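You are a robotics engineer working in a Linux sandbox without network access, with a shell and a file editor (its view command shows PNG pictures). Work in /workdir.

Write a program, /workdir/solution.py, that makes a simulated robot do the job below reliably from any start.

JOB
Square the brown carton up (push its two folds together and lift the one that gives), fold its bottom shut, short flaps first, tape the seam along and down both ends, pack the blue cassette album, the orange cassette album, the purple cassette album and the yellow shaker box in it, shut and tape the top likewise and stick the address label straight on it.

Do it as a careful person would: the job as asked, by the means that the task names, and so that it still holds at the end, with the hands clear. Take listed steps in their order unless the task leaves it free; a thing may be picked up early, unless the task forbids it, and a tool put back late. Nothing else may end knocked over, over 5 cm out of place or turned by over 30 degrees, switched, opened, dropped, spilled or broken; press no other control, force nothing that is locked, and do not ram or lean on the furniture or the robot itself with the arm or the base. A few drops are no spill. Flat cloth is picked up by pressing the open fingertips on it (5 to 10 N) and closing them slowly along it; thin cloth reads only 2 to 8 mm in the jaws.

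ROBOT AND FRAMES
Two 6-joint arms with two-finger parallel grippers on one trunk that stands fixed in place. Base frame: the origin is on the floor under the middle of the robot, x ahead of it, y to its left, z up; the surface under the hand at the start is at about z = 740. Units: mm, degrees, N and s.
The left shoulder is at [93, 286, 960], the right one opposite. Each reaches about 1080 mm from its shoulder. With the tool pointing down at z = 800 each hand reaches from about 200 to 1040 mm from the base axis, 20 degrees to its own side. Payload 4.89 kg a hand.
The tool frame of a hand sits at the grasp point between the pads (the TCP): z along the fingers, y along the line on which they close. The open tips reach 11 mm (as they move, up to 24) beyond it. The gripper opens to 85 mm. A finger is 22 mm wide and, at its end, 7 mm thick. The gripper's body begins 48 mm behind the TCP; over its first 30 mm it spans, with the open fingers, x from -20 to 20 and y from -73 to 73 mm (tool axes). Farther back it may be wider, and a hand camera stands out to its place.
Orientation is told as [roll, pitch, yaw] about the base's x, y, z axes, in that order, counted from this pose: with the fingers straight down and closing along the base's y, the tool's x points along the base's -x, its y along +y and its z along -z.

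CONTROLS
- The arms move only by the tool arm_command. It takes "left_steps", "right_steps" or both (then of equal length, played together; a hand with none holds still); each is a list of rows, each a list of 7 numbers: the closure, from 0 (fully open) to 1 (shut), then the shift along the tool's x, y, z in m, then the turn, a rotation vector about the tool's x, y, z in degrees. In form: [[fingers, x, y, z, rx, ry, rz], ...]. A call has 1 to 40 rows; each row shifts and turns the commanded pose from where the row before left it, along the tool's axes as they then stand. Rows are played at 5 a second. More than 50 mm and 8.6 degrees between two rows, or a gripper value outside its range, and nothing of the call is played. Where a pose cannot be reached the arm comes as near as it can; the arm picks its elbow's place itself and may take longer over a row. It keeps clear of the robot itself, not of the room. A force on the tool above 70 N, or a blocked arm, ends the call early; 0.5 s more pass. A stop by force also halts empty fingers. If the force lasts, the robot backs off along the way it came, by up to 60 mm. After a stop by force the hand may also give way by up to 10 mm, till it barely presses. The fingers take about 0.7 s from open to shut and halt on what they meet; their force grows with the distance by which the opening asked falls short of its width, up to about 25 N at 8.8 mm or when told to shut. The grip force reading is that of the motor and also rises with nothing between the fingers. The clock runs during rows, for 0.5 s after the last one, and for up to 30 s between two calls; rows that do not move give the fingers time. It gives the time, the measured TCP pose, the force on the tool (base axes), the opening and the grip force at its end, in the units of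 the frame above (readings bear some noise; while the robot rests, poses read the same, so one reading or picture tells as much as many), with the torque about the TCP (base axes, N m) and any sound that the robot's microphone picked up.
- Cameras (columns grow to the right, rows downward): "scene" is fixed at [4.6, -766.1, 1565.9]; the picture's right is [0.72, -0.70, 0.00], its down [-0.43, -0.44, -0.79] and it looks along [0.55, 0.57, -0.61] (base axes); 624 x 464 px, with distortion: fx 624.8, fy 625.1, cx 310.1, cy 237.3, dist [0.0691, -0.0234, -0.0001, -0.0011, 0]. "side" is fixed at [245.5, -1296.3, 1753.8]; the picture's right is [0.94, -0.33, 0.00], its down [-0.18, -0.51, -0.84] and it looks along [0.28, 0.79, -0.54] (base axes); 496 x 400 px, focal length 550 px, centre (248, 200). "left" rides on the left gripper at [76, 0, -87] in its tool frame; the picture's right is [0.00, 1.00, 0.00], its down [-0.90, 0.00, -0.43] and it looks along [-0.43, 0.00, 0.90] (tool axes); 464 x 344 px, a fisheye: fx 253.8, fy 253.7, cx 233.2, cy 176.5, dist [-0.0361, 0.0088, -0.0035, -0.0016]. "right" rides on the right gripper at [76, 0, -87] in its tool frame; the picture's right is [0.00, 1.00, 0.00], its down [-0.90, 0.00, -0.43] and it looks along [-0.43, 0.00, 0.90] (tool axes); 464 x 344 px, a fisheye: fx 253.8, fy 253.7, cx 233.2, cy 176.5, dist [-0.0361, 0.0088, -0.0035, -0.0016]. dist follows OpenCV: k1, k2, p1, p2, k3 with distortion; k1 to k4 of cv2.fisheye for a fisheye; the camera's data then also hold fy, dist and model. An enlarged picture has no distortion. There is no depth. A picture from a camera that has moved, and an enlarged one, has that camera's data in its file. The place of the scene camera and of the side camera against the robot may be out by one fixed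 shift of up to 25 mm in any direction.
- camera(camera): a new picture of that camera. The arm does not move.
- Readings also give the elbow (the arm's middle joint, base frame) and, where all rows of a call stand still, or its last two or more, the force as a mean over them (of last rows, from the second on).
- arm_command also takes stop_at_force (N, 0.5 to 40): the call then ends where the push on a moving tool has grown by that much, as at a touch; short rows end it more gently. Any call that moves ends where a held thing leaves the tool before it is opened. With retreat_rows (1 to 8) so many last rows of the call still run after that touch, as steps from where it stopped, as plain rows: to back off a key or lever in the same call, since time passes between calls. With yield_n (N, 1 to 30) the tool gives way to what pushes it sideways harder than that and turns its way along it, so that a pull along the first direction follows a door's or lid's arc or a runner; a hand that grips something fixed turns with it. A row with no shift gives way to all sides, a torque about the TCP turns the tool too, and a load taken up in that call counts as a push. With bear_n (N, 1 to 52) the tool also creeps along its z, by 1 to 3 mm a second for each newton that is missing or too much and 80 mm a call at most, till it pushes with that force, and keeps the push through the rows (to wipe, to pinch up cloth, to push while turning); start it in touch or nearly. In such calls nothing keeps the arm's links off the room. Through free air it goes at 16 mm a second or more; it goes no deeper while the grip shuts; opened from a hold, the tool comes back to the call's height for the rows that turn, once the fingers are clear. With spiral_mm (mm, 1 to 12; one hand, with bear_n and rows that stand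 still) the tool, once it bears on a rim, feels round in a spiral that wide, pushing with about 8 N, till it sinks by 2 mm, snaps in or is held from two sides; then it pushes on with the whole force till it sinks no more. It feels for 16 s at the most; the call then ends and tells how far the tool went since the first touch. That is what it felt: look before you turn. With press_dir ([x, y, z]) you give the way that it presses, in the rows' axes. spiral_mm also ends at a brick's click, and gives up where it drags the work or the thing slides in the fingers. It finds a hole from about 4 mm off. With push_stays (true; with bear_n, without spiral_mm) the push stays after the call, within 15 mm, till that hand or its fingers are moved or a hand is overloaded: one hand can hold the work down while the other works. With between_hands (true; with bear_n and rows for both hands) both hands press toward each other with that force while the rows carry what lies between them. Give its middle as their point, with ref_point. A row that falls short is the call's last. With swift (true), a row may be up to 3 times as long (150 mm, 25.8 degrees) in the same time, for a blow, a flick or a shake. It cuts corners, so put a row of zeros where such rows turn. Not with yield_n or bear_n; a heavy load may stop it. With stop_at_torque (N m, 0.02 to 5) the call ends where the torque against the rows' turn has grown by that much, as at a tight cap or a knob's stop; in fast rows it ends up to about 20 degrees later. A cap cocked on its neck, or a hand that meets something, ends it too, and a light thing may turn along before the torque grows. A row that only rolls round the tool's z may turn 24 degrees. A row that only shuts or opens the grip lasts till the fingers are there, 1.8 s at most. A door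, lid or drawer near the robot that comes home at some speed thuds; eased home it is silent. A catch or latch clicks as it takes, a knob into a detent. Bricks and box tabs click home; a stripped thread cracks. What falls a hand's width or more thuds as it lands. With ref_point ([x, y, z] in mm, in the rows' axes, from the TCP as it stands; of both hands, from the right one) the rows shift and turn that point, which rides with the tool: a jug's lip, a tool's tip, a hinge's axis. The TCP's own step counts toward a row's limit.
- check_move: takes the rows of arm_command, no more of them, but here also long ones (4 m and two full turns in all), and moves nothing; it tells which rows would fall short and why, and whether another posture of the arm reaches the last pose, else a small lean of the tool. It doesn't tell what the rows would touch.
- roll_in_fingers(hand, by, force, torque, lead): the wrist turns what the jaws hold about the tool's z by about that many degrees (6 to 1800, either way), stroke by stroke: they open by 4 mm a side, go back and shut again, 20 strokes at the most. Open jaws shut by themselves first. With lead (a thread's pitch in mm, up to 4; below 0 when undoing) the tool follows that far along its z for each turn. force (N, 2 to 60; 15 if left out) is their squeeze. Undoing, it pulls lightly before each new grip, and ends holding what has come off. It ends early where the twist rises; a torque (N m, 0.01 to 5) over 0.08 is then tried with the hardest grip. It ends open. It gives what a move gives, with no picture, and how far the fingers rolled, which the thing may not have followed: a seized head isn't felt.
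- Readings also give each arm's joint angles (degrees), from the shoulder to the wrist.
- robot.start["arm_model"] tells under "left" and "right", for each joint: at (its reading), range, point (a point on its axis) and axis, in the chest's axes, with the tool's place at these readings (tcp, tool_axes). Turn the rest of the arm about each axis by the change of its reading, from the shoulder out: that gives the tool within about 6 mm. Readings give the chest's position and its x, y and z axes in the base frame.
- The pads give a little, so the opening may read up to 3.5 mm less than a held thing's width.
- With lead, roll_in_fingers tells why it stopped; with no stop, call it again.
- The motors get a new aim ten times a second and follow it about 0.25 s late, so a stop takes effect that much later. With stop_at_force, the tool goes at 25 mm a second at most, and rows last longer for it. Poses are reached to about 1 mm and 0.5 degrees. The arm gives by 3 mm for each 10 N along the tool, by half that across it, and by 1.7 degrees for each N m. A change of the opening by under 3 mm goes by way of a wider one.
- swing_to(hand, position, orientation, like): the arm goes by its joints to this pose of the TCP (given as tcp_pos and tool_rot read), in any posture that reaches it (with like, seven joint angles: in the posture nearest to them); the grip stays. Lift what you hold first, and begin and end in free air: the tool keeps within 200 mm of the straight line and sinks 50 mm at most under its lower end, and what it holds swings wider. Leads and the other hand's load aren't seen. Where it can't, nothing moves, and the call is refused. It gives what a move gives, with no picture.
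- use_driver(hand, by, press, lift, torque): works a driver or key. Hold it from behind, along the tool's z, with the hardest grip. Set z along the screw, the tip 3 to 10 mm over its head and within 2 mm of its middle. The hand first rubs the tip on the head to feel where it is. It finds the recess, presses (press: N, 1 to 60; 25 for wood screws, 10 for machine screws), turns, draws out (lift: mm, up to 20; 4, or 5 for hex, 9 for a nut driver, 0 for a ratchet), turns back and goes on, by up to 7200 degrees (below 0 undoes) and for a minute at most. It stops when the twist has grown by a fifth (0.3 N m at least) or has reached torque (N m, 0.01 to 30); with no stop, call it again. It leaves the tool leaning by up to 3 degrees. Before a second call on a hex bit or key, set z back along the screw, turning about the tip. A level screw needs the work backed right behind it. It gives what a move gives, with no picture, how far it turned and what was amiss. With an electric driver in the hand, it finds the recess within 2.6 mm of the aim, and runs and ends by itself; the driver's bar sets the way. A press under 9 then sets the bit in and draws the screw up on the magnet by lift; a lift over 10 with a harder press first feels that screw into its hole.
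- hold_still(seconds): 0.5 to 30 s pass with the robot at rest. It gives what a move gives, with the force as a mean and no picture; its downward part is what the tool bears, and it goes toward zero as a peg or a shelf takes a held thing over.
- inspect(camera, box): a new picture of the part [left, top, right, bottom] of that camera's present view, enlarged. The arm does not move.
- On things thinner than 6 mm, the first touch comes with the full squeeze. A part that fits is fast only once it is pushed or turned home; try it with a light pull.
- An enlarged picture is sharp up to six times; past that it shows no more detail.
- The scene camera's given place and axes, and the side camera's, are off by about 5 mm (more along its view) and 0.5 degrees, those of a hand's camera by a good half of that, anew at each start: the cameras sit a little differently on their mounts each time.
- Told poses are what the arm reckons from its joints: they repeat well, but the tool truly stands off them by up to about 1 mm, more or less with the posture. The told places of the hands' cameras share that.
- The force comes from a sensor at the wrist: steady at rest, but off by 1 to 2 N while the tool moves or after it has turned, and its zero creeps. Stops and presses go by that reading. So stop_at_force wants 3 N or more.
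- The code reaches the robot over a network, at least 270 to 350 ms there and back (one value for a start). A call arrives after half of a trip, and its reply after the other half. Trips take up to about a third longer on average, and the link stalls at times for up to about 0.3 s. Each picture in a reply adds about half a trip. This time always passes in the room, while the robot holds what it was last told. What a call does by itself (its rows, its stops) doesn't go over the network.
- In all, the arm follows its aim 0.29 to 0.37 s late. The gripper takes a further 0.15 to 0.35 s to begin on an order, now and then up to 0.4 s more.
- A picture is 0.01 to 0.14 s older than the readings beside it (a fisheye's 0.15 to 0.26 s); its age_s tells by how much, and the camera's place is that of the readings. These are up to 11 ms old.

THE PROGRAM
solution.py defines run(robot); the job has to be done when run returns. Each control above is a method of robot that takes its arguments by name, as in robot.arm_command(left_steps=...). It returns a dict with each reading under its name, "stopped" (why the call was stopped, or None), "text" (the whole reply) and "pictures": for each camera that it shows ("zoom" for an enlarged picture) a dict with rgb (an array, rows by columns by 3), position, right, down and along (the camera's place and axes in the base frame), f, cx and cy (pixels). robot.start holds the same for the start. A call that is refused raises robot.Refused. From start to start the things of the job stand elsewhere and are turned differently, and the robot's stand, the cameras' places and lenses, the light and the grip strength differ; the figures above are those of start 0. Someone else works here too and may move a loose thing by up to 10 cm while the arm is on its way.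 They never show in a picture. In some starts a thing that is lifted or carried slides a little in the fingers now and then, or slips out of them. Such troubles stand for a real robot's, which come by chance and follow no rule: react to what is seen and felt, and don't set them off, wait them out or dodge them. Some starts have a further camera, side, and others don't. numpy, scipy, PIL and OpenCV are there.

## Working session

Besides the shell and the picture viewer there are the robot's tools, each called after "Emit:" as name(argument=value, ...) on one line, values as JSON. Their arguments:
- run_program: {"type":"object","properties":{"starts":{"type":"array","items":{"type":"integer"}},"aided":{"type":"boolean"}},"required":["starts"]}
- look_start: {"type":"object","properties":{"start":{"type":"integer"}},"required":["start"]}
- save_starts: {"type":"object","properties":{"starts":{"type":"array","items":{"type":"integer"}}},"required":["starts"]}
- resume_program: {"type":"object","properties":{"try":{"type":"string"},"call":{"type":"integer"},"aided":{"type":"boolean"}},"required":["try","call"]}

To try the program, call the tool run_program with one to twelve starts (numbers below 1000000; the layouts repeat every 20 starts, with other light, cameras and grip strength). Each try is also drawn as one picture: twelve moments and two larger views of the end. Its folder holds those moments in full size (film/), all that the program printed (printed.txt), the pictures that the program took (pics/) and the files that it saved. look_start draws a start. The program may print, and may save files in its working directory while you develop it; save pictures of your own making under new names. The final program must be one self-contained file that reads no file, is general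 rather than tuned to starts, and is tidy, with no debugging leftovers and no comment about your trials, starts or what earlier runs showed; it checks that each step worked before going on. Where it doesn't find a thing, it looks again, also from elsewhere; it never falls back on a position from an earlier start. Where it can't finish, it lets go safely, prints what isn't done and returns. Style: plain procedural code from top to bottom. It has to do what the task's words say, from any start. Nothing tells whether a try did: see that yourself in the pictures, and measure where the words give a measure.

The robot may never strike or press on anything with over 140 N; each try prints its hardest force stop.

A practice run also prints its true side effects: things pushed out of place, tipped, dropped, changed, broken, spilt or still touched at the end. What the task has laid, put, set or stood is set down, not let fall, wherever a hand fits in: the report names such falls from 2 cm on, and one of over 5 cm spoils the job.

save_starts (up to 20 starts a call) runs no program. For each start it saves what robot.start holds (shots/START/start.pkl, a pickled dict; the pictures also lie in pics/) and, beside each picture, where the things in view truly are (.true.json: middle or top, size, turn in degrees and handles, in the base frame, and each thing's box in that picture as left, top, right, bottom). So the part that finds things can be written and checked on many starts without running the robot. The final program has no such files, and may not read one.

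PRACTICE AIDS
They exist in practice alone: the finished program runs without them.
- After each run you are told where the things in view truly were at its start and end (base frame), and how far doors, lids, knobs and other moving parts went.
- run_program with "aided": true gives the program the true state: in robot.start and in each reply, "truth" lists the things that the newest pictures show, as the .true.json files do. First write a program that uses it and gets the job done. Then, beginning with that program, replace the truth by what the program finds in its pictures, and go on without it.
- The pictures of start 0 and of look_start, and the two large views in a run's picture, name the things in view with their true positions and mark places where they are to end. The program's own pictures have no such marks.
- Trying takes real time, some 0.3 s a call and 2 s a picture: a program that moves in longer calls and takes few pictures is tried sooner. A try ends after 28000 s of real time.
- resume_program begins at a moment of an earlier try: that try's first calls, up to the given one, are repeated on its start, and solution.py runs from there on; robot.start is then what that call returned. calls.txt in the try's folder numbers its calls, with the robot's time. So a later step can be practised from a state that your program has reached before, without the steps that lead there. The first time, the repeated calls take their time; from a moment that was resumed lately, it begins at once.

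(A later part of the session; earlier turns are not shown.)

```bash
cd /workdir && cat dev/lib0.py dev/flaplib.py dev/gunlib.py; cat mk.sh mont.py
```

```text
import numpy as np, cv2, json, pickle, re
from scipy.spatial.transform import Rotation as Rot
np.set_printoptions(precision=1,suppress=True,linewidth=200)
R0=np.diag([-1.,1,-1])
S={}
KNOWN={'clock','chest position','chest axes'}|{h+k for h in('left','right') for k in('_tcp_pos','_tool_rot','_force','_torque','_opening','_grasp_force','_joint angles','_elbow'," joints allow a turn about the tool's z of")}
def A(*a): return np.array(a,float)
def unit(v): v=np.asarray(v,float); return v/np.linalg.norm(v)
def rot(ax,deg): return Rot.from_rotvec(unit(ax)*np.radians(deg)).as_matrix()
def rpy2R(rpy): return Rot.from_euler('xyz',rpy,degrees=True).as_matrix()@R0
def R2rpy(R): return Rot.from_matrix(R@R0).as_euler('xyz',degrees=True)
def frame(z,y=None,x=None):
    z=unit(z)
    if y is not None:
        y=np.asarray(y,float); y=unit(y-z*(y@z)); return np.column_stack([np.cross(y,z),y,z])
    x=np.asarray(x,float); x=unit(x-z*(x@z)); return np.column_stack([x,np.cross(z,x),z])
X,Y,Z=np.eye(3)
def init(robot):
    S['robot']=robot; S['r']=robot.start; S['T']={}
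    S['grip']={h:(0. if robot.start[h+'_opening']>84 else (1. if robot.start[h+'_grasp_force']>8 or robot.start[h+'_opening']<2 else 1-robot.start[h+'_opening']/85)) for h in('left','right')}
    S['cmd']={h:pose(h) for h in('left','right')}
    note(robot.start)
def note(r):
    if 'left_tcp_pos' in r: S['r']=r
    for t in r.get('truth',[]) or []: S['T'][t['name']]=t
    return r
def pose(h): return np.array(S['r'][h+'_tcp_pos'],float),rpy2R(S['r'][h+'_tool_rot'])
def force(h): return np.array(S['r'][h+'_force'],float)
def state(tag=''):
    r=S['r']
    print(tag,'t=%.1f'%r['clock'],'STOP:'+str(r['stopped'])[:75] if r['stopped'] else '',*['| %s %s %s F%s o%.1f'%(h[0],A(*r[h+'_tcp_pos']),A(*r[h+'_tool_rot']),A(*r[h+'_force']),r[h+'_opening']) for h in('left','right')], r.get('sound',''))
def swing(h,p,R,like=None):
    kw={} if like is None else {'like':list(like)}
    r=note(S['robot'].swing_to(hand=h,position=[float(v) for v in p],orientation=[float(v) for v in R2rpy(R)],**kw))
    S['cmd'][h]=pose(h); return r
def nrows(a,b,mm,deg):
    return max(1,int(np.ceil(max(np.linalg.norm(b[0]-a[0])/mm,np.degrees(Rot.from_matrix(a[1].T@b[1]).magnitude())/deg)-1e-6)))
def move(left=None,right=None,mm=30,deg=7,**kw):
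    """waypoint lists of (p,R[,grip]) per hand"""
    W={h:w for h,w in(('left',left),('right',right)) if w is not None}
    W={h:([w] if isinstance(w,tuple) else w) for h,w in W.items()}
    cur={h:S['cmd'][h] for h in W}; rows={h:[] for h in W}; ends={h:[] for h in W}
    for k in range(max(len(w) for w in W.values())):
        tg={}
        for h,w in W.items():
            wp=w[min(k,len(w)-1)]
            tg[h]=(cur[h][0] if wp[0] is None else np.asarray(wp[0],float),cur[h][1] if wp[1] is None else wp[1])
            if len(wp)>2: S['grip'][h]=float(wp[2])
        n=max(nrows(cur[h],tg[h],mm,deg) for h in W)
        for h in W:
            p0,Ra=cur[h]; rv=Rot.from_matrix(Ra.T@tg[h][1]).as_rotvec()/n; dp=(tg[h][0]-p0)/n
            p,R=p0,Ra
            for i in range(n):
                rows[h].append([S['grip'][h]]+[float(v) for v in R.T@dp/1000]+[float(v) for v in np.degrees(rv)])
                p=p+dp; R=R@Rot.from_rotvec(rv).as_matrix(); ends[h].append((p,R))
            cur[h]=tg[h]
    N=len(next(iter(rows.values())))
    for i in range(0,N,40):
        r=note(S['robot'].arm_command(**{h+'_steps':rows[h][i:i+40] for h in W},**kw))
        for h in W: S['cmd'][h]=ends[h][min(i+40,N)-1]
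        extra=[l for l in r['text'].splitlines() if l.split(':')[0] not in r or l.split(':')[0] not in KNOWN]
        extra=[l for l in extra if 'mean force' not in l]
        if extra and not (r['stopped'] and 'as was asked' in r['stopped']): print('  !!',' / '.join(extra)[:400])
        if any(np.linalg.norm(pose(h)[0]-S['cmd'][h][0])>25 for h in W) and not r['stopped'] and not kw: raise RuntimeError('fell short %s'%[(h,pose(h)[0],S['cmd'][h][0]) for h in W])
        m=re.search(r'row (\d+) \((\w+) hand\): the held thing left',r['text'])
        if m and S['grip'][m[2]]<.5:
            for h in W: S['cmd'][h]=pose(h)
            return move(**{h:ends[h][min(N-1,i+int(m[1])):] for h in W},mm=48,deg=8.5,**kw)
        if r['stopped'] or 'bear_n' in kw or 'yield_n' in kw:
            for h in W: S['cmd'][h]=pose(h)
            if r['stopped']: break
    return r
def go(h,p=None,R=None,g=None,**kw):
    return move(**{h:[(p,R) if g is None else (p,R,g)]},**kw)
def grip(h,g): return go(h,g=g)
def cam(c): return note(S['robot'].camera(camera=c))['pictures'][c]
def zoom(c,box): return note(S['robot'].inspect(camera=c,box=[int(v) for v in box]))['pictures']['zoom']
def project(pic,P):
    P=np.atleast_2d(P)-np.asarray(pic['position']); x=P@pic['right']; y=P@pic['down']; z=P@pic['along']
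    m=pic.get('model')
    if m=='fisheye':
        r=np.hypot(x,y)+1e-9; t=np.arctan2(r,z); k=pic['dist']; s=t*(1+k[0]*t**2+k[1]*t**4+k[2]*t**6+k[3]*t**8)/r; x,y=x*s,y*s
    else:
        x,y=x/z,y/z
        if m:
            k1,k2,p1,p2,k3=pic['dist']; r2=x*x+y*y; s=1+k1*r2+k2*r2**2+k3*r2**3
            x,y=x*s+2*p1*x*y+p2*(r2+2*x*x),y*s+p1*(r2+2*y*y)+2*p2*x*y
    return np.stack([pic['cx']+pic['f']*x,pic['cy']+pic.get('fy',pic['f'])*y],-1)
CAMP=A(76,0,-87); CAMA=np.column_stack([A(0,1,0),A(-.9025,0,-.4307),A(-.4307,0,.9025)])
def campose(target,direction,dist,rightv):
    a=unit(direction); r=np.asarray(rightv,float); r=unit(r-a*(r@a)); R=np.column_stack([r,np.cross(a,r),a])@CAMA.T
    R=Rot.from_matrix(R).as_matrix()
    return np.asarray(target)-a*dist-R@CAMP,R
def zoomat(c,P,half,pic=None):
    pic=pic or cam(c); u,v=project(pic,P)[0]; H,W=pic['rgb'].shape[:2]
    hv=half*H/W
    return zoom(c,[max(0,u-half),max(0,v-hv),min(W,u+half),min(H,v+hv)])
def tr(*names):
    for n,t in S['T'].items():
        if any(k in n for k in names): print('   ',n,{k:v for k,v in t.items() if k not in('name','moves','shut_open')})
def angles():
    print('    ang',{n[13:]:t['now'] for n,t in S['T'].items() if 'now' in t and 'carton' in n})
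def ang():
    return ' '.join('%s=%.0f'%(''.join(w[0] for w in n.split()[2:]).replace('f','',0)[:2],t['now']) for n,t in sorted(S['T'].items()) if 'now' in t and 'carton' in n and any(t2['name']==n for t2 in S['r'].get('truth',[])))
def st(tag):
    r=S['r']; print(tag,'STOP' if r['stopped'] else '',*['%s%s F%s o%.0f'%(h[0],np.round(r[h+'_tcp_pos']).astype(int),A(*r[h+'_force']),r[h+'_opening']) for h in('left','right')],ang())
def cur(h): return S['cmd'][h][0].copy()
def curR(h): return S['cmd'][h][1].copy()
def cc():
    T=S['T']; now={t['name'] for t in S['r'].get('truth',[]) or []}
    for a,b in(('brown carton left wall','brown carton right wall'),('brown carton','brown carton back wall')):
        if a in now and b in now: return 'c%s y%s'%(((A(*T[a]['centre'])+A(*T[b]['centre']))/2).round().astype(int),T['brown carton']['yaw'])
    return ''
def st(tag):
    r=S['r']; print(tag,'STOP' if r['stopped'] else '',*['%s%s F%s'%(h[0],np.round(r[h+'_tcp_pos']).astype(int),np.round(r[h+'_force']).astype(int)) for h in('left','right')],ang(),cc())
def tilt_yaw(h,p,R):
    z=R[:,2]; ax=np.cross(-Z,z); s=np.linalg.norm(ax); tilt=ax/max(s,1e-9)*np.arctan2(s,-z[2])
    Q=Rot.from_rotvec(-tilt).as_matrix()@R@R0; yaw=np.degrees(np.arctan2(Q[1,0],Q[0,0]))
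    sd=1 if h=='left' else -1; d=(p-242*z-A(60,420*sd,0))[:2]
    q1=np.degrees(np.arctan2(d[1],d[0])+sd*np.arcsin(min(1,127/np.linalg.norm(d))))
    return tilt,q1+(yaw-q1+180)%360-180
def way(h,a,b,n=None):
    """waypoints from a to b that keep the wrist inside its range"""
    (t0,y0),(t1,y1)=tilt_yaw(h,*a[:2]),tilt_yaw(h,*b[:2]); n=n or 4
    return [(a[0]+(b[0]-a[0])*s,Rot.from_rotvec(t0+(t1-t0)*s).as_matrix()@rot(Z,y0+(y1-y0)*s)@R0)+tuple(b[2:]) for s in np.arange(1,n+1)/n]
def travel(mm=45,deg=8.4,**W):
    out={}
    for h,ws in W.items():
        a=S['cmd'][h]; out[h]=[]
        for b in ([ws] if isinstance(ws,tuple) else ws):
            b=(a[0] if b[0] is None else b[0],a[1] if b[1] is None else b[1])+tuple(b[2:]); out[h]+=way(h,a,b); a=b
    return move(**out,mm=mm,deg=deg)
SHUT=(A(0,0,24.5),[A(a,b,0) for a in(-11,11) for b in(-6.5,6.5)]+[A(a,b,-6) for a in(-11,11) for b in(-13,13)])
def OPEN(s): return (A(0,45.75*s,11),[A(a,b,0) for a in(-11,11) for b in(-3.25,3.25)])
def on_flap(hinge,out,a,r,R,tip,g,lift=0):
    a=np.radians(a); d=-out*np.sin(a)+Z*np.cos(a); n=out*np.cos(a)+Z*np.sin(a)
    h=-min(n@R@c for c in tip[1])
    return (hinge+d*r+n*(1.8+h+lift)-R@tip[0],R,g)
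def lean(d,deg,x): return frame(-Z*np.cos(np.radians(deg))-unit(d)*np.sin(np.radians(deg)),x=x)
def up(q,h): return (q[0]+Z*h,)+q[1:]
def close_flaps(C,t):
    w=np.cross(Z,t); BOTH=(A(0,0,11),OPEN(1)[1])
    RR=lean(w,15,w); RL=lean(t,40,t)
    far=lambda a,r,lift=0: on_flap(C-t*116.8-4*Z+w*22,-t,a,r,RR,OPEN(np.sign(RR[:,1]@-t)),0,lift)
    near=lambda a,r,lift=0: on_flap(C+t*116.8-4*Z+w*26,t,a,r,RL,SHUT,1,lift)
    travel(right=[up(far(0,60,15),50),far(0,60,15)],left=[up(near(0,55,15),50),near(0,55,15)],deg=8); st('pre')
    move(right=[far(a,r) for a,r in((0,60),(20,59),(40,58),(55,58),(60,62),(62,64),(75,70),(85,73),(92,74.3))],left=[near(a,r) for a,r in((0,55),(20,54),(40,52),(55,50),(75,47),(95,44))],mm=12); st('short')
    R2=lean(-w,32,-w)
    first=lambda a,r,lift=0: on_flap(C-w*78.8,-w,a,r,R2,BOTH,0,lift)
    travel(left=[(cur('left')+Z*60+t*50,None,1),(cur('left')+Z*120+t*70-w*110,lean(t-w,30,t-w),1),up(first(0,68,25),40),first(0,68,15)]); st('pre2')
    move(left=[first(*x) for x in((0,68),(15,65),(30,62),(45,59),(60,57),(75,55),(90,53),(90,53,-6))],mm=12); st('first')
    R3=lean(w,25,w)
    second=lambda a,r,lift=0: on_flap(C+w*78.8-t*40,w,a,r,R3,BOTH,0,lift)
    travel(right=[(cur('right')-RR[:,2]*115,None),up(second(0,68,20),40),second(0,68,15)]); st('pre3')
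    move(right=[second(*x) for x in((0,68),(15,65),(30,62),(45,59),(60,56),(75,53),(90,50),(90,50,-6))],mm=12); st('second')
    R4=lean(t,25,t)
    hold=lambda lift: on_flap(C+t*72,t,90,0,R4,BOTH,0,lift)
    travel(left=[(cur('left')+Z*75-w*25,None),(hold(75)[0]-w*40+t*20,R4,0),hold(60)]); move(left=hold(-7),mm=12); st('hold')
    go('right',cur('right')-R3[:,2]*120); st('off')
ROLLER=A(235.4,-35.6,0)
def dirv(a): return A(np.cos(np.radians(a)),np.sin(np.radians(a)),0)
def gunR(t,th):
    c,s=np.cos(np.radians(th)),np.sin(np.radians(th))
    return np.column_stack([-(c*t+s*Z),-s*t+c*Z,np.cross(Z,t)])
def grasp_in_gun(tau,u=50,w=2):
    return A(u,0,w),rot(Y,-tau)@rot(Z,180)@R0
def gunpose(roller,t,th,G):
    Rg=gunR(t,th); return (roller+Rg@(G[0]-ROLLER),Rg@G[1])
def tq(h): return np.round(S['r'][h+'_torque'],2).tolist()
def gs(tag):
    r=S['r']; print(tag,'STOP' if r['stopped'] else '',np.round(r['right_tcp_pos']).astype(int),'F',A(*r['right_force']),'T',tq('right'),'o',r['right_opening'],'LF',A(*r['left_force']),r.get('sound',''))
def gun_in_hand():
    g=S['T']['red tape gun']; p,R=pose('right'); h=R.T@(A(*g['handles'][0])-p); c=R.T@(A(*g['centre'])-p); d=c-h
    print('   gun: handle',h,'d',d,'tau %.1f'%np.degrees(np.arctan2(d[2],d[0])),'tilt',g['tilt'],g['foot_top_z'])
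def pick_gun(tau=30,u=50,w=2):
    T=S['T']
    travel(right=(A(480,-400,1000),R0,0)); cam('right'); print([t['name'] for t in S['r']['truth']])
    g=T.setdefault('red tape gun',{'centre': [535.0, -391.0, 773.0], 'yaw': -5.0, 'tilt': 0, 'foot_top_z': [744.0, 802.0], 'handles': [[440.0, -400.0, 773.0]]})
    H=A(*g['handles'][0]); Rg=rot(Z,g['yaw']); G=grasp_in_gun(tau,u,w)
    p=H+Rg@G[0]; R=Rg@G[1]
    travel(right=[(p+Z*150,R,.35),(p,R,.35)]); gs('at'); cam('right')
    grip('right',1); gs('shut')
    for z in (30,60,100,200):
        go('right',p+Z*z,mm=10); cam('right'); gs(z); gun_in_hand()
def taper(C,t,G,f0):
    w=np.cross(Z,t)
    def at(*pts,**kw):
        move(right=[gunpose(C+t*a+Z*z,t,th,G) for a,z,th in pts],mm=kw.pop('mm',6),deg=3,**kw)
        p,R=pose('right'); rr=p+R@G[1].T@(ROLLER-G[0])-C; B=np.array([t,w,Z])
        print(pts[-1],(B@rr).round(),'F',B@(force('right')-f0),'T',(B@S['r']['right_torque']*10).round(),S['r']['right_opening'],'LF',(B@force('left')).round())
    return at
def carton_truth(tguess):
    for c in('side','scene','right','left'):
        try: cam(c)
        except Exception: continue
        now={t['name'] for t in S['r']['truth']}; T=S['T']
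        for a,b in(('brown carton left wall','brown carton right wall'),('brown carton','brown carton back wall')):
            if a in now and b in now and 'brown carton' in now:
                t=dirv(T['brown carton']['yaw']); return (A(*T[a]['centre'])+A(*T[b]['centre']))/2+48*Z,t*np.sign(t@tguess)
def G_truth():
    cam('right'); g=S['T']['red tape gun']; p,R=pose('right'); h=R.T@(A(*g['handles'][0])-p); c=R.T@(A(*g['centre'])-p); d=c-h
    tau=np.arctan2(d[2],d[0]); u=-h@A(np.cos(tau),0,np.sin(tau)); w=-h@A(np.sin(tau),0,-np.cos(tau)); print('G',np.degrees(tau).round(1),u.round(1),w.round(1))
    return grasp_in_gun(np.degrees(tau),u,w)
def pick_gun(H,yaw,tau=30,u=50,w=2):
    Rg=rot(Z,yaw); G=grasp_in_gun(tau,u,w)
    p=H+Rg@G[0]; R=Rg@G[1]
    travel(right=[(A(560,-300,1080),None),(p+Z*200,R,.35),(p,R,.35)])
    grip('right',1); go('right',p+Z*60,mm=10); go('right',p+Z*280,mm=25)
def put_gun(H,yaw,G):
    Rg=rot(Z,yaw); p=H+Rg@G[0]; R=Rg@grasp_in_gun(30)[1]
    travel(right=[(p+Z*280,R)],mm=30,deg=7); go('right',p+Z*60); go('right',p+Z*1,mm=8); gs('down')
    grip('right',.35); go('right',p+Z*200)
def look(h,target,d,dist,rightv,half=110):
    p,R=campose(target,d,dist,rightv); travel(**{h:(p,R,0)}); pic=cam(h); return zoomat(h,target,half,pic)
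def roll_pose(C,t,G,a,z,nang,F,th,off):
    """roller centre (a,z), surface normal nang deg from Z toward t, force F"""
    n=t*np.sin(np.radians(nang))+Z*np.cos(np.radians(nang)); r=unit(gunR(t,th)@((G[0]-ROLLER)*A(1,1,0)))
    give=F*(2.85*n-2.45*r*(r@n))
    return gunpose(C+t*a+Z*z+off-give,t,th,G)
def tape(C,t,G):
    w=np.cross(Z,t); off=np.zeros(3); B=np.array([t,w,Z])
    def run_(*pts,mm=6,fix=.0):
        move(right=[roll_pose(C,t,G,*p,off) for p in pts],mm=mm,deg=3)
        a,z,na,F,th=pts[-1]; n=t*np.sin(np.radians(na))+Z*np.cos(np.radians(na)); f=force('right')-f0
        c=n@(roll_pose(C,t,G,a,z,na,0,th,off)[0]-roll_pose(C,t,G,a,z,na,1,th,off)[0])
        off[:]+=fix*n*c*(f@n-F)
        print(np.round(pts[-1]).astype(int),'F',B@f,S['r']['right_opening'],'LF',(B@force('left')).round(),'off',B@off)
        assert S['r']['right_opening']<26
    def corner(s,na,F,th): return (s*118+13*np.sin(np.radians(na)),13*np.cos(np.radians(na)),na,F,th)
    f0=0; run_((-145,-60,-90,0,110),mm=20); f0=force('right')
    run_((-131.6,-60,-90,4,110),fix=1); run_((-131.6,-60,-90,7.5,110))
    run_((-131.6,-54,-90,6,110),(-131.6,-10,-90,5,90))
    for q in [(-131.6,-4,-90,4,84),(-129.9,2.5,-60,3.5,76),(-125.1,7.3,-35,3.5,70),(-121,10.3,-35,3.5,66),(-116,12.7,-12,3.5,64),(-110,13,0,4,64)]: run_(q,mm=3)
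    run_((-106,13,0,6,64),fix=.8,mm=4)
    run_((-103,13,0,8,66),(-55,13,0,8,80),fix=.6,mm=8)
    RS=lean(-w,45,-w); side=lambda lift: on_flap(C-w*78.8-Z*3,-w,90,24,RS,(A(0,0,11),OPEN(1)[1]),0,lift)
    travel(left=[(cur('left')+Z*30+t*20,None),(side(60)[0]-w*60+t*80,RS),side(15)]); move(left=side(-9),mm=5); cam('side'); st('side')
    run_((20,13,0,8,62),(70,13,0,7,48),mm=8,fix=.5); run_((108,13,0,5,38),mm=8,fix=.5)
    run_((113,13,0,4,38),(121,10.3,35,3,38),mm=4); run_((125.1,7.3,40,3,38),(129.9,2.5,60,2.5,38),mm=4); run_((131.6,-4,90,2,38),mm=4); run_((131.6,-10,90,5,38),mm=4,fix=.7)
    run_((131.6,-16,90,5,38),(131.6,-63,90,5,38))
    def pics(): zoomat('side',C+t*125,70)
    pics()
    for th in(44,48,52,56,60,64):
        run_((131.6,-63,90,1,th))
        if 'snap' in S['r']['text']: break
    run_((165,-65,90,0,th),(165,50,90,0,66),mm=20); pics(); st('')
#!/bin/bash
# usage: mk.sh files... ; stdin appended
cd /workdir; cat "$@" - > solution.py; python3 -c "import ast;ast.parse(open('solution.py').read())"
import sys
from PIL import Image, ImageDraw
def mont(files,out,cols,scale=1.0,label=True):
    ims=[Image.open(f).convert('RGB') for f in files]
    w=int(max(i.width for i in ims)*scale);h=int(max(i.height for i in ims)*scale)
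    rows=(len(ims)+cols-1)//cols
    M=Image.new('RGB',(w*cols,h*rows))
    for k,(i,f) in enumerate(zip(ims,files)):
        s=min(w/i.width,h/i.height)
        i=i.resize((int(i.width*s),int(i.height*s)),Image.LANCZOS)
        if label: ImageDraw.Draw(i).text((2,2),'/'.join(f.split('/')[-3:]),fill=(255,255,0))
        M.paste(i,((k%cols)*w,(k//cols)*h))
    M.save(out)
if __name__=='__main__':
    mont(sys.argv[4:],sys.argv[1],int(sys.argv[2]),float(sys.argv[3]))
```

```bash
cd /workdir && python3 mont.py /tmp/m.png 2 1.2 runs/030_start9/pics/*_zoom.png && cat runs/030_start9/printed.txt | tail -50 && tail -30 runs/030_start9/solution.py
```

```text
[-145  -60  -90    0  110] F [ 2.4 -0.7 -2.7] 22.0 LF [-0.  2. 13.] off [0. 0. 0.]
[-132  -60  -90    4  110] F [-3.8 -0.4  0.4] 22.0 LF [-0.  1. 13.] off [ 0.4  0.  -0. ]
[-132  -60  -90    8  110] F [-6.3 -1.   0. ] 22.3 LF [ 1.  2. 13.] off [ 0.4  0.  -0. ]
  !! heard: rip, rip
[-132  -10  -90    5   90] F [-4.3  0.1 -0.6] 22.3 LF [ 2.  2. 13.] off [ 0.4  0.  -0. ]
[-132   -4  -90    4   84] F [-2.6  0.4  0.2] 22.3 LF [ 2.  1. 13.] off [ 0.4  0.  -0. ]
[-130    2  -60    4   76] F [-1.4  0.9  1.2] 22.3 LF [ 2.  1. 13.] off [ 0.4  0.  -0. ]
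[-125    7  -35    4   70] F [-1.6  0.2  0.8] 22.3 LF [ 2.  1. 13.] off [ 0.4  0.  -0. ]
[-121   10  -35    4   66] F [-2.2 -0.2  2.4] 22.3 LF [ 2.  2. 12.] off [ 0.4  0.  -0. ]
[-116   13  -12    4   64] F [-0.8  0.4  2.6] 22.3 LF [ 2.  2. 12.] off [ 0.4  0.  -0. ]
[-110   13    0    4   64] F [-0.4  1.3  3.8] 22.3 LF [ 1.  2. 12.] off [ 0.4  0.  -0. ]
[-106   13    0    6   64] F [-0.2  0.4  5.9] 22.3 LF [ 1.  2. 11.] off [ 0.4  0.  -0. ]
  !! heard: rip
[-55  13   0   8  80] F [-0.7 -0.4  8.8] 22.3 LF [ 1.  2. 11.] off [0.4 0.  0.1]
  !! stopped in row 4 (left hand): the held thing left the tool; the commanded pose is now the measured one
side  l[583  73 931] F[-3 -3 20] r[ 605   -8 1122] F[-2  2 -2] bb=90 bt=2 bw=90 fb=90 lb=90 lw=90 rb=90 rw=90 c[555  18 866] y-26.0
  !! heard: rip, rip, rip, rip
[70 13  0  7 48] F [0.  0.9 5.9] 22.0 LF [ 1.  4. 19.] off [ 0.4  0.  -0.4]
  !! heard: rip
[108  13   0   5  38] F [0.5 1.5 5.7] 22.0 LF [ 2.  4. 19.] off [0.4 0.  0.1]
[121  10  35   3  38] F [1.9 0.9 1.1] 22.0 LF [ 1.  4. 19.] off [0.4 0.  0.1]
[130   2  60   2  38] F [0.9 0.8 0. ] 22.0 LF [ 1.  4. 19.] off [0.4 0.  0.1]
[132  -4  90   2  38] F [3.7 0.8 1.5] 22.0 LF [ 2.  4. 18.] off [0.4 0.  0.1]
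  !! heard: rip
[132 -10  90   5  38] F [5.8 0.7 0.6] 22.3 LF [ 1.  4. 19.] off [1.4 0.  0.1]
  !! heard: rip
[132 -63  90   5  38] F [5.3 0.8 0.8] 22.3 LF [ 2.  3. 18.] off [1.4 0.  0.1]
[132 -63  90   1  44] F [ 0.9  0.6 -0.1] 22.3 LF [ 2.  3. 19.] off [1.4 0.  0.1]
[132 -63  90   1  48] F [2.3 0.9 0.2] 22.3 LF [ 1.  3. 19.] off [1.4 0.  0.1]
  !! heard: snap
[132 -63  90   1  52] F [ 7.9 -0.2  3.2] 22.3 LF [ 1.  3. 18.] off [1.4 0.  0.1]
[165  50  90   0  66] F [0.7 0.4 0.2] 22.3 LF [ 2.  3. 19.] off [1.4 0.  0.1]
  l[583  73 931] F[-3 -2 19] r[ 366  109 1156] F[-3  2 -2] bb=90 bt=2 bw=90 fb=90 lb=90 lw=90 rb=90 rw=90 c[556  18 866] y-26.0
G 38.2 44.9 -2.1
down  [ 486 -405  776] F [-1.3  0.   0.8] T [-0.17, -0.14, 0.35] o 22.0 LF [-2.6 -2.4 -1.8] 
    return (hinge+d*r+n*(1.8+h+lift)-R@tip[0],R,g)
def lean(d,deg,x): return frame(-Z*np.cos(np.radians(deg))-unit(d)*np.sin(np.radians(deg)),x=x)
def up(q,h): return (q[0]+Z*h,)+q[1:]
def close_flaps(C,t):
    w=np.cross(Z,t); BOTH=(A(0,0,11),OPEN(1)[1])
    RR=lean(w,15,w); RL=lean(t,40,t)
    far=lambda a,r,lift=0: on_flap(C-t*116.8-4*Z+w*22,-t,a,r,RR,OPEN(np.sign(RR[:,1]@-t)),0,lift)
    near=lambda a,r,lift=0: on_flap(C+t*116.8-4*Z+w*26,t,a,r,RL,SHUT,1,lift)
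    travel(right=[up(far(0,60,15),50),far(0,60,15)],left=[up(near(0,55,15),50),near(0,55,15)],deg=8); st('pre')
    move(right=[far(a,r) for a,r in((0,60),(20,59),(40,58),(55,58),(60,62),(62,64),(75,70),(85,73),(92,74.3))],left=[near(a,r) for a,r in((0,55),(20,54),(40,52),(55,50),(75,47),(95,44))],mm=12); st('short')
    R2=lean(-w,32,-w)
    first=lambda a,r,lift=0: on_flap(C-w*78.8,-w,a,r,R2,BOTH,0,lift)
    travel(left=[(cur('left')+Z*60+t*50,None,1),(cur('left')+Z*120+t*70-w*110,lean(t-w,30,t-w),1),up(first(0,68,25),40),first(0,68,15)]); st('pre2')
    move(left=[first(*x) for x in((0,68),(15,65),(30,62),(45,59),(60,57),(75,55),(90,53),(90,53,-6))],mm=12); st('first')
    R3=lean(w,25,w)
    second=lambda a,r,lift=0: on_flap(C+w*78.8-t*40,w,a,r,R3,BOTH,0,lift)
    travel(right=[(cur('right')-RR[:,2]*115,None),up(second(0,68,20),40),second(0,68,15)]); st('pre3')
    move(right=[second(*x) for x in((0,68),(15,65),(30,62),(45,59),(60,56),(75,53),(90,50),(90,50,-6))],mm=12); st('second')
    R4=lean(t,25,t)
    hold=lambda lift: on_flap(C+t*72,t,90,0,R4,BOTH,0,lift)
    travel(left=[(cur('left')+Z*75-w*25,None),(hold(75)[0]-w*40+t*20,R4,0),hold(60)]); move(left=hold(-7),mm=12); st('hold')
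    go('right',cur('right')-R3[:,2]*120); st('off')
def run(robot):
    init(robot)
    C=A(555,16,917); t=dirv(154); w=np.cross(Z,t); G=grasp_in_gun(34.8,47.3,-1.5)
    tape(C,t,G)
    go('left',cur('left')+Z*150-w*100)
    put_gun(A(440,-400,773),-5,G_truth())
    look('right',C-t*118-Z*30,-Z*.7+t*.5-w*.6,260,t)
    look('left',C+t*118-Z*30,-Z-t,260,-w)
```

View /tmp/m.png

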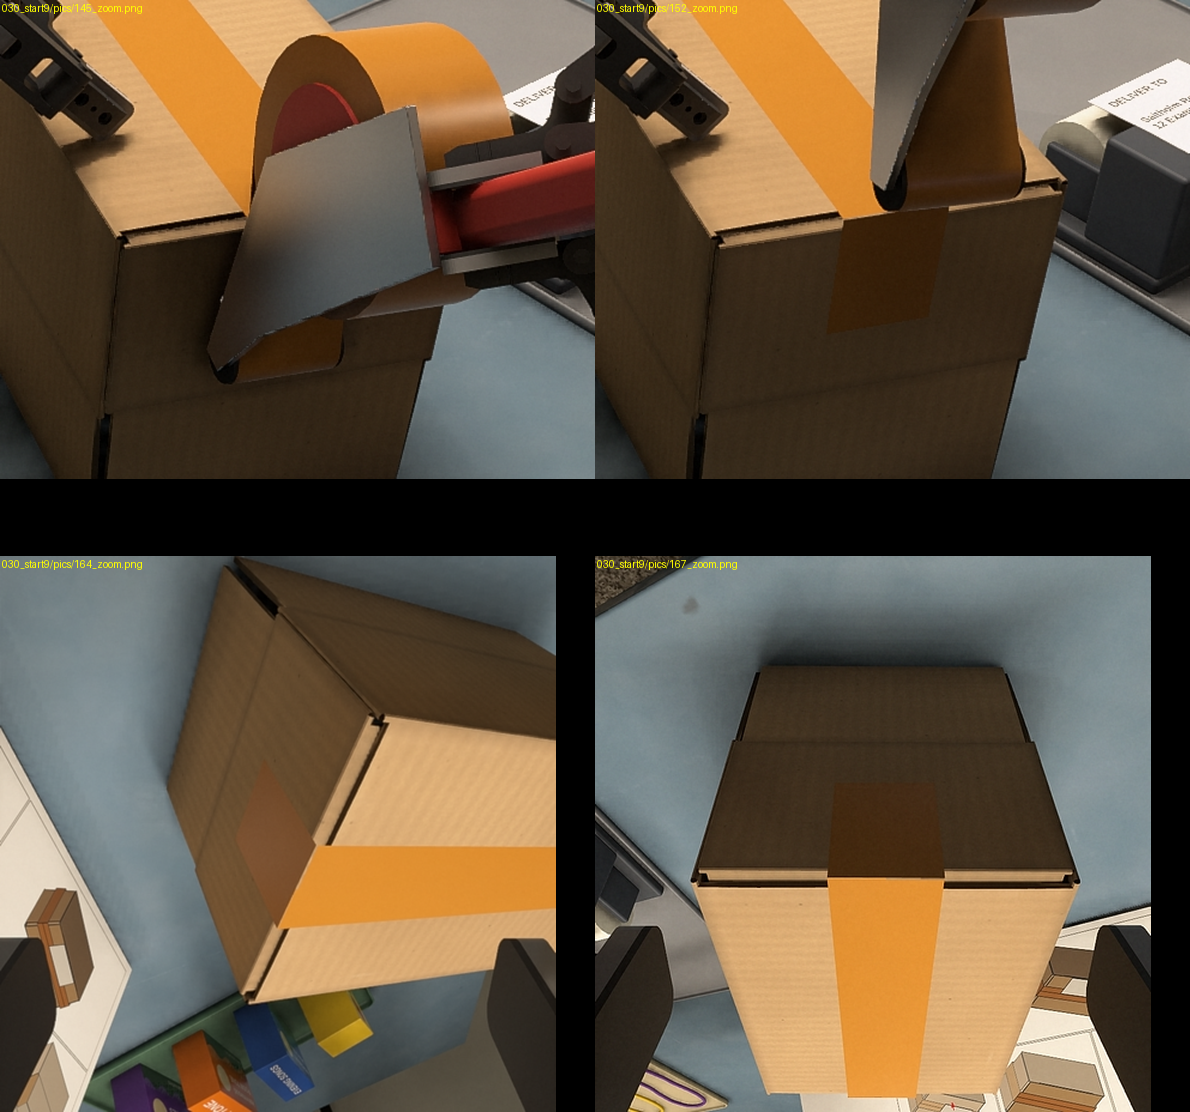

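```bash
cd /workdir; cat dev/fake.py dev/kin.py dev/lay.py dev/grid.py; cat /tmp/f.py
```

```text
"""offline stand-in: kinematics and clearance only"""
import sys; sys.path.insert(0,'/workdir/dev')
import numpy as np, kin, pickle, inspect
from kin import fk,ik,caps,M,Rot,R2rpy,A,Z
def segs(C,names=None):
    n=names or list(C); return n,np.array([C[k][0] for k in n]),np.array([C[k][1] for k in n]),np.array([C[k][2] for k in n])
def clr(S1,S2):
    n1,a,b,r1=S1; n2,c,d,r2=S2; P=a[:,None]+(b-a)[:,None]*np.linspace(0,1,10)[None,:,None]
    D=P[:,:,None]-c; e=d-c; t=np.clip((D*e).sum(-1)/((e*e).sum(-1)+1e-9),0,1)
    g=np.linalg.norm(D-t[...,None]*e,axis=-1).min(1)-r1[:,None]-r2; i,j=np.unravel_index(g.argmin(),g.shape); return round(g[i,j]),n1[i],n2[j]
ARM=['base','upper','elbow','fore','w1','w2','w3']; HAND=['palm','fing','cam','box']
class Fake:
    class Refused(Exception): pass
    def __init__(s,q=None,boxes=()):
        s.q={h:np.array((q or {}).get(h,M[h]['at']),float) for h in M}; s.cmd={h:fk(h,s.q[h])[:2] for h in M}; s.g={h:0 for h in M}; s.t=0; s.log={}; s.boxes=list(boxes); s.calls=0
        s.start=s.reply()
    def reply(s):
        r={'clock':s.t,'stopped':None,'text':'','pictures':{},'truth':[],'arm_model':M}
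        for h in M: r|={h+'_tcp_pos':list(s.cmd[h][0]),h+'_tool_rot':list(R2rpy(s.cmd[h][1])),h+'_force':[0,0,0],h+'_torque':[0,0,0],h+'_opening':85.3*(1-s.g[h]),h+'_grasp_force':0,h+'_joint angles':list(s.q[h])}
        return r
    def flag(s,kind,val,info=''):
        fr=[f for f in inspect.stack(0)[2:] if f.function not in('arm_command','move','go','travel','grip','<module>','at','play','glide','touch')][0]
        k=(fr.function,fr.lineno,kind)
        if k not in s.log or val<s.log[k][0]: s.log[k]=(val,info)
    def arm_command(s,left_steps=None,right_steps=None,**kw):
        W={h:w for h,w in(('left',left_steps),('right',right_steps)) if w}; n=len(next(iter(W.values()))); s.t+=n*.2+.9; s.calls+=1
        for i in range(n):
            for h,w in W.items():
                r=np.array(w[i]); assert np.linalg.norm(r[1:4])<=.05 and np.linalg.norm(r[4:])<=8.6 and 0<=r[0]<=1,r
                p,R=s.cmd[h]; s.cmd[h]=(p+R@r[1:4]*1000,R@Rot.from_rotvec(np.radians(r[4:])).as_matrix()); s.g[h]=r[0]
                q,ok=ik(h,*s.cmd[h],s.q[h]); rg=np.array(M[h]['range']); m=np.minimum(q-rg[:,0],rg[:,1]-q); m[2]=99; m[3]=min(q[3]-12,rg[3,1]-q[3])
                if not ok: s.flag(h+' unreachable',-1,s.cmd[h][0].round()); continue
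                if m.min()<0: s.flag(h+' joint %d'%(m.argmin()+1),round(m.min()),s.cmd[h][0].round())
                if np.abs(q-s.q[h]).max()>30: s.flag(h+' jump',-round(np.abs(q-s.q[h]).max()),q.round())
                s.q[h]=q
            if i%2 and i<n-1: continue
            C={h:caps(h,s.q[h]) for h in M}
            c=clr(segs(C['left'],ARM),segs(C['right'],ARM))
            if c[0]<48: s.flag('arms',c[0],c[1:])
            c=clr(segs(C['left']),segs(C['right']))
            if c[0]<8: s.flag('hands',c[0],c[1:])
            for h in W:
                c=min(clr(segs(C[h],['base','upper']),segs(C[h],['w1','w2','w3','palm','cam'])),clr(segs(C[h],['fore']),segs(C[h],['w3','palm','cam','fing'])))
                if c[0]<25: s.flag(h+' self',c[0],c[1:])
                nm,a,b,r=segs(C[h],['fore','w1','w2','w3','palm','cam','box']); P=a[:,None]+(b-a)[:,None]*np.linspace(0,1,8)[None,:,None]
                for name,cen,Rb,half in s.boxes+[('table',A(1100,0,700),np.eye(3),A(800,2000,40))]:
                    g=np.linalg.norm(np.maximum(np.abs((P-cen)@Rb)-half,0),axis=-1).min(1)-r
                    if g.min()<8: s.flag(h+' hits '+name,round(g.min()),nm[g.argmin()])
        return s.reply()
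    def hold_still(s,seconds): s.t+=seconds; return s.reply()
    def camera(s,camera): r=s.reply(); r['pictures']={camera:None}; return r
    def report(s):
        for k,v in s.log.items(): print('  FLAG',*k,*v)
        print('  time %.0f calls %d'%(s.t,s.calls))
import sys; sys.path.insert(0,'/workdir/dev')
from lib0 import *
M=pickle.load(open('/workdir/shots/0/start.pkl','rb'))['arm_model']
def rodr(a,t):
    K=np.array([[0,-a[2],a[1]],[a[2],0,-a[0]],[-a[1],a[0],0]]); return np.eye(3)+np.sin(t)*K+(1-np.cos(t))*K@K
def fk(h,q):
    m=M[h]; R=np.eye(3); t=A(0,0,960); P=[];AX=[]
    for i in range(7):
        a=A(*m['axis'][i]); p=A(*m['point'][i]); P.append(R@p+t); AX.append(R@a)
        if i==2: continue
        Q=rodr(unit(a),np.radians(q[i]-m['at'][i])); t=t+R@(p-Q@p); R=R@Q
    return R@A(*m['tcp'])+t,R@np.array(m['tool_axes']).T,np.array(P),np.array(AX)
def ik(h,p,R,q):
    q=np.array(q,float)
    for it in range(40):
        pp,RR,P,AX=fk(h,q); e=np.r_[(p-pp)/300,Rot.from_matrix(R@RR.T).as_rotvec()]
        if np.linalg.norm(e)<1e-3: return q,True
        J=np.vstack([np.cross(AX,pp-P).T/300,AX.T]); d=J.T@np.linalg.solve(J@J.T+1e-4*np.eye(6),e)
        q+=np.degrees(d*min(1,.3/np.abs(d).max()))
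    return q,False
def track(h,q,wps):
    out=[]; p0,Ra=fk(h,q)[:2]
    for p,R in wps:
        n=nrows((p0,Ra),(p,R),40,10); rv=Rot.from_matrix(Ra.T@R).as_rotvec(); ok=True
        for i in range(1,n+1):
            q,o=ik(h,p0+(p-p0)*i/n,Ra@Rot.from_rotvec(rv*i/n).as_matrix(),q); ok&=o
            rg=np.array(M[h]['range']); ok&=bool(np.all(q>=rg[:,0]-1e-6) and np.all(q<=rg[:,1]+1e-6))
        out.append((q,ok)); p0,Ra=p,R
    return out
def caps(h,q):
    p,R,P,AX=fk(h,q); z=R[:,2]; x=R[:,0]; y=R[:,1]; s=1 if h=='left' else -1; a=AX[1]*s
    W=p-242*z; W1=P[5]; F=P[4]
    return dict(base=(P[0]-150*Z,P[0]+20*Z,65),upper=(P[1],P[3]-131*a,58),elbow=(P[3]-150*a,P[3],60),fore=(P[3],F,42),w1=(F+20*a,W1,42),w2=(W1-unit(W-W1)*20,W,42),w3=(W-20*z,p-140*z,40),
      palm=(p-70*z-55*y,p-70*z+55*y,22),fing=(p-40*z,p+10*z,16),cam=(p-101*z+82*x,p-120*z+35*x,18),box=(p-102*z-38*x,p-102*z,24))
def segd(a,b,c,d):
    s=np.linspace(0,1,12)[:,None]; P=a+(b-a)*s; t=np.clip((P-c)@(d-c)/((d-c)@(d-c)+1e-9),0,1)[:,None]
    return np.linalg.norm(P-c-(d-c)*t,axis=1).min()
def clear(C1,C2,skip=()):
    return min((round(segd(*C1[i][:2],*C2[j][:2])-C1[i][2]-C2[j][2]),i,j) for i in C1 for j in C2)
def selfclear(C):
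    return min(clear({k:C[k] for k in('base','upper')},{k:C[k] for k in('w1','w2','w3','palm','cam')}),clear({'fore':C['fore']},{k:C[k] for k in('w3','palm','cam','fing')}))
HOME={h:A(*M[h]['at']) for h in M}
import sys,glob; sys.path.insert(0,'/workdir/dev')
from lib0 import *
def truth(s):
    T={}
    for f in glob.glob(f'/workdir/shots/{s}/pics/*.true.json'):
        for t in json.load(open(f))['things']: T[t['name']]=t
    return T
def dirv(a): return A(np.cos(np.radians(a)),np.sin(np.radians(a)),0)
def rect(c,yaw,sz):
    u=dirv(yaw); v=np.cross(Z,u); return np.array([A(*c)+u*sz[0]/2*a+v*sz[1]/2*b for a,b in((1,1),(1,-1),(-1,-1),(-1,1))])[:,:2]
def layout(s):
    T=truth(s); i=T['brown carton inside']; e=dirv(i['yaw']); n=np.cross(Z,e); c=A(*i['top'])+42*n+77*e
    o=T['orange cassette album']; ot=A(*o['centre'])-34*np.cross(Z,dirv(o['yaw']))
    l=T.get('address label'); 
    pt=None
    if l: u=dirv(l['yaw']); pt=rect(A(*l['centre'])+72*u+85*np.cross(Z,u),l['yaw'],(280,340))
    return dict(c=c,yaw=i['yaw'],ot=rect(ot,o['yaw'],(170,330)),pt=pt,T=T)
import sys,json,numpy as np,cv2
sys.path.insert(0,'/workdir/dev')
from lib0 import *
def load(f):
    p=json.load(open(f[:-4]+'.json'))
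    for k in('position','right','down','along'): p[k]=np.array(p[k])
    p['rgb']=cv2.imread(f)[:,:,::-1].copy(); return p
def ortho(pic,o,u,v,ur,vr,s=2,step=20):
    us=np.arange(ur[0],ur[1],1/s); vs=np.arange(vr[1],vr[0],-1/s)
    U,V=np.meshgrid(us,vs); P=o+U[...,None]*u+V[...,None]*v
    q=project(pic,P.reshape(-1,3)).reshape(*U.shape,2).astype(np.float32)
    im=cv2.remap(pic['rgb'],q[...,0],q[...,1],cv2.INTER_LINEAR)
    if step:
        ov=im.copy()
        for a in range(int(np.ceil(ur[0]/step))*step,int(ur[1]),step):
            x=int((a-ur[0])*s); cv2.line(ov,(x,0),(x,im.shape[0]),(0,255,255),1)
        for a in range(int(np.ceil(vr[0]/step))*step,int(vr[1]),step):
            y=int((vr[1]-a)*s); cv2.line(ov,(0,y),(im.shape[1],y),(0,255,255),1)
        im=cv2.addWeighted(im,.78,ov,.22,0)
        for a in range(int(np.ceil(ur[0]/step))*step,int(ur[1]),step): cv2.putText(im,str(a),(int((a-ur[0])*s),10),0,.33,(255,255,0))
        for a in range(int(np.ceil(vr[0]/step))*step,int(vr[1]),step): cv2.putText(im,str(a),(0,int((vr[1]-a)*s)),0,.33,(255,255,0))
    return im
def save(f,im): cv2.imwrite(f,im[:,:,::-1])
def gam(im,g=.55): return (255*(im/255.)**g).astype(np.uint8)
import sys; sys.path[:0]=['/workdir/dev','/workdir']
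import solution as s, fake, io, contextlib
from solution import *
for C in (A(562,17,914),A(540,-60,840),A(670,90,914)):
    s.carton_truth=lambda t,C=C:(C.copy(),t); s.G_truth=lambda:grasp_in_gun(42,46,0); s.zoomat=lambda *a:0
    r=fake.Fake()
    with contextlib.redirect_stdout(io.StringIO()): s.run(r)
    print(C); r.report()
```

```bash
cd /workdir && for n in 011 012 024; do echo "== $n"; sed -n '/^def run/,$p' runs/${n}_start9/solution.py; done; grep -n "^def " runs/011_start9/solution.py | tail -5; grep -n "^def " runs/012_start9/solution.py | tail -5;  grep -n "^def " runs/024_start9/solution.py | tail -5
```

```text
== 011
def run(robot):
    init(robot); S['grip']={'left':.3,'right':.3}
    T=S['T']; ya=np.radians(-88)
    e=A(np.cos(ya),np.sin(ya),0); n=np.cross(Z,e)
    cam('side')
    def pr_(a):
        print(a,pose('left')[0][1:],pose('right')[0][1:],force('left')[1:],force('right')[1:],T['brown carton left wall']['now'],T['brown carton back wall']['pivot'][1:],T['brown carton']['centre'][1:])
    p0,RR=S['cmd']['right']; l0,RL=S['cmd']['left']
    cl=l0-Z*16+e*11; cr=p0-Z*12-e*11
    def wp(a,d):
        w=np.interp(a,[0,45,90,140,170],[0,45,55,78,92]); b=np.radians(a-w); r=np.radians(w)
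        sh=e*30*min(a,45)/45
        QL=rot(n,-np.clip((w-55),0,30)); QR=rot(n,np.clip((a-w-52),0,30))
        return ((cr+QR@(p0-cr)-e*d/2+sh+e*154*(np.cos(r)-1)+Z*154*(np.sin(r)-.035)+e*3.6*np.sin(r),QR@RR),(cl+QL@(l0-cl)+e*d/2+sh-e*3.6*np.sin(r)+e*230*(1-np.cos(b))+Z*230*np.sin(b),QL@RL))
    def at(*ad):
        W=[wp(*x) for x in ad]; move(right=[w[0] for w in W],left=[w[1] for w in W],mm=10); pr_(ad[-1])
    at((2,20)); at((4,20),(7,18),(10,15),(15,12),(20,9),(30,7),(40,5),(45,5))
    for a in range(55,136,10): at((a-5,3),(a,3))
    cam('side')
    for i in range(3): note(robot.hold_still(seconds=10)); pr_('10s')
    for a in range(125,64,-10): at((a+5,3),(a,3))
    cam('side')
    move(right=(S['cmd']['right'][0]+e*40,None),left=(S['cmd']['left'][0]-e*40,None),mm=5); pr_('rel')
    note(robot.hold_still(seconds=10)); pr_('10s')
    cam('side');
== 012
def run(robot):
    init(robot); S['grip']={'left':.3,'right':.3}
    T=S['T']; ya=np.radians(-88)
    e=A(np.cos(ya),np.sin(ya),0); n=np.cross(Z,e)
    c=A(564,106,742); a=np.radians(74); d=e*np.cos(a)+Z*np.sin(a); tt=np.radians(40)
    move(left=(cur('left')*A(1,1,0)+Z*980,None),right=(cur('right')*A(1,1,0)+Z*980,None))
    R1=frame(n*np.sin(tt)-d*np.cos(tt),x=-n)
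    P={h:c+e*115*s+d*72-n*115 for h,s in(('left',-1),('right',1))}
    move(**{h:[(P[h]-R1[:,2]*190,R1,.5),(P[h],R1)] for h in P}); cam('side'); st('at')
    move(**{h:[(P[h],R1,1)] for h in P}); st('shut')
    def W(C,Q,tw):
        # C: centre, Q: rotation of lying frame, tw: opening angle
        a=np.radians(tw); d=-Y*np.cos(a)+Z*np.sin(a)
        R=frame(X*np.sin(tt)-d*np.cos(tt),x=-X)
        return {h:[(C+Q@(-Y*115*s-5*d-X*115),Q@R)] for h,s in(('left',-1),('right',1))}
    move(**W(A(560,70,860),np.eye(3),90),mm=15,deg=4); st('sq')
    for k in (30,60,90): move(**W(A(560,70,910),rot(Y,k),90),mm=20,deg=5); st(k)
    cam('side')
    for k in (120,140,155,140,120,100,90): move(**W(A(560,70,910),rot(Y,90),k),mm=20,deg=5); st(k); print(S['r']['left_torque'],S['r']['right_torque'])
    move(**W(A(560,70,868),rot(Y,90),90),mm=10); st('down')
    move(**{h:[(None,None,.6)] for h in P}); st('open')
    move(**{h:[(cur(h)+Z*80,None)] for h in P}); cam('side'); st('up'); tr('inside')
    note(robot.hold_still(seconds=20)); st('20s')
== 024
def run(robot):
    init(robot); global st; st0=st; st=lambda tag:None
    def W(C,t,g):
        return {h:[(C+t*115*s,frame(-Z,y=t),g)] for h,s in(('left',1),('right',-1))}
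    move(**W(A(558,67,1060),Y,.6)); move(**W(A(558,67,985),Y,.6)); move(**W(A(558,67,985),Y,1))
    move(**W(A(558,67,1010),Y,1))
    for k in (15,30,45,62): move(**W(A(558,67,1010)+A(2,-47,0)*k/62,rot(Z,k)@Y,1))
    t=rot(Z,62)@Y
    move(**W(A(560,20,985),t,1),mm=10)
    move(**W(A(560,20,985),t,.6)); move(**W(A(560,20,1060),t,.6))
    C,t=carton_truth(t); st0('down')
    close_flaps(C,t); st0('closed')
    C,t=carton_truth(t); C[2]=917; w=np.cross(Z,t)
    pick_gun(A(440,-400,773),-5)
    travel(right=[gunpose(C-t*150+Z*60,t,95,grasp_in_gun(42,46,0))],mm=30,deg=7); G=G_truth()
    move(right=gunpose(C-t*145-Z*50,t,95,G))
    at=taper(C,t,G,force('right'))
    at((-127,-50,95)); at((-121,-50,95)); at((-121,-30,95)); at((-122,-8,95))
    at((-122,2,95),(-120,7,95),(-116,9,95)); at((-40,9,95),mm=10)
    RS=lean(-w,45,-w); side=lambda lift: on_flap(C-w*78.8-Z*3,-w,90,24,RS,(A(0,0,11),OPEN(1)[1]),0,lift)
    travel(left=[(cur('left')+Z*30+t*60,None),(side(60)[0]-w*60+t*80,RS),side(15)]); move(left=side(-3),mm=5); st0('side')
    at((20,9,85),(70,9,62),(116,8,40),mm=10); cam('left')
    def pics(): zoomat('side',C+t*125,70)
    at((122,7,38),(125,3,38),(124,-5,38)); pics()
    at((124,-30,38)); at((124,-60,38)); pics()
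    for th in(46,54,60,66):
        at((124,-60,th)); pics()
    st0('')
81:def campose(target,direction,dist,rightv):
85:def zoomat(c,P,half,pic=None):
89:def tr(*names):
92:def angles():
94:def run(robot):
94:def ang():
96:def st(tag):
98:def cur(h): return S['cmd'][h][0].copy()
99:def curR(h): return S['cmd'][h][1].copy()
100:def run(robot):
180:def on_flap(hinge,out,a,r,R,tip,g,lift=0):
184:def lean(d,deg,x): return frame(-Z*np.cos(np.radians(deg))-unit(d)*np.sin(np.radians(deg)),x=x)
185:def up(q,h): return (q[0]+Z*h,)+q[1:]
186:def close_flaps(C,t):
208:def run(robot):
```

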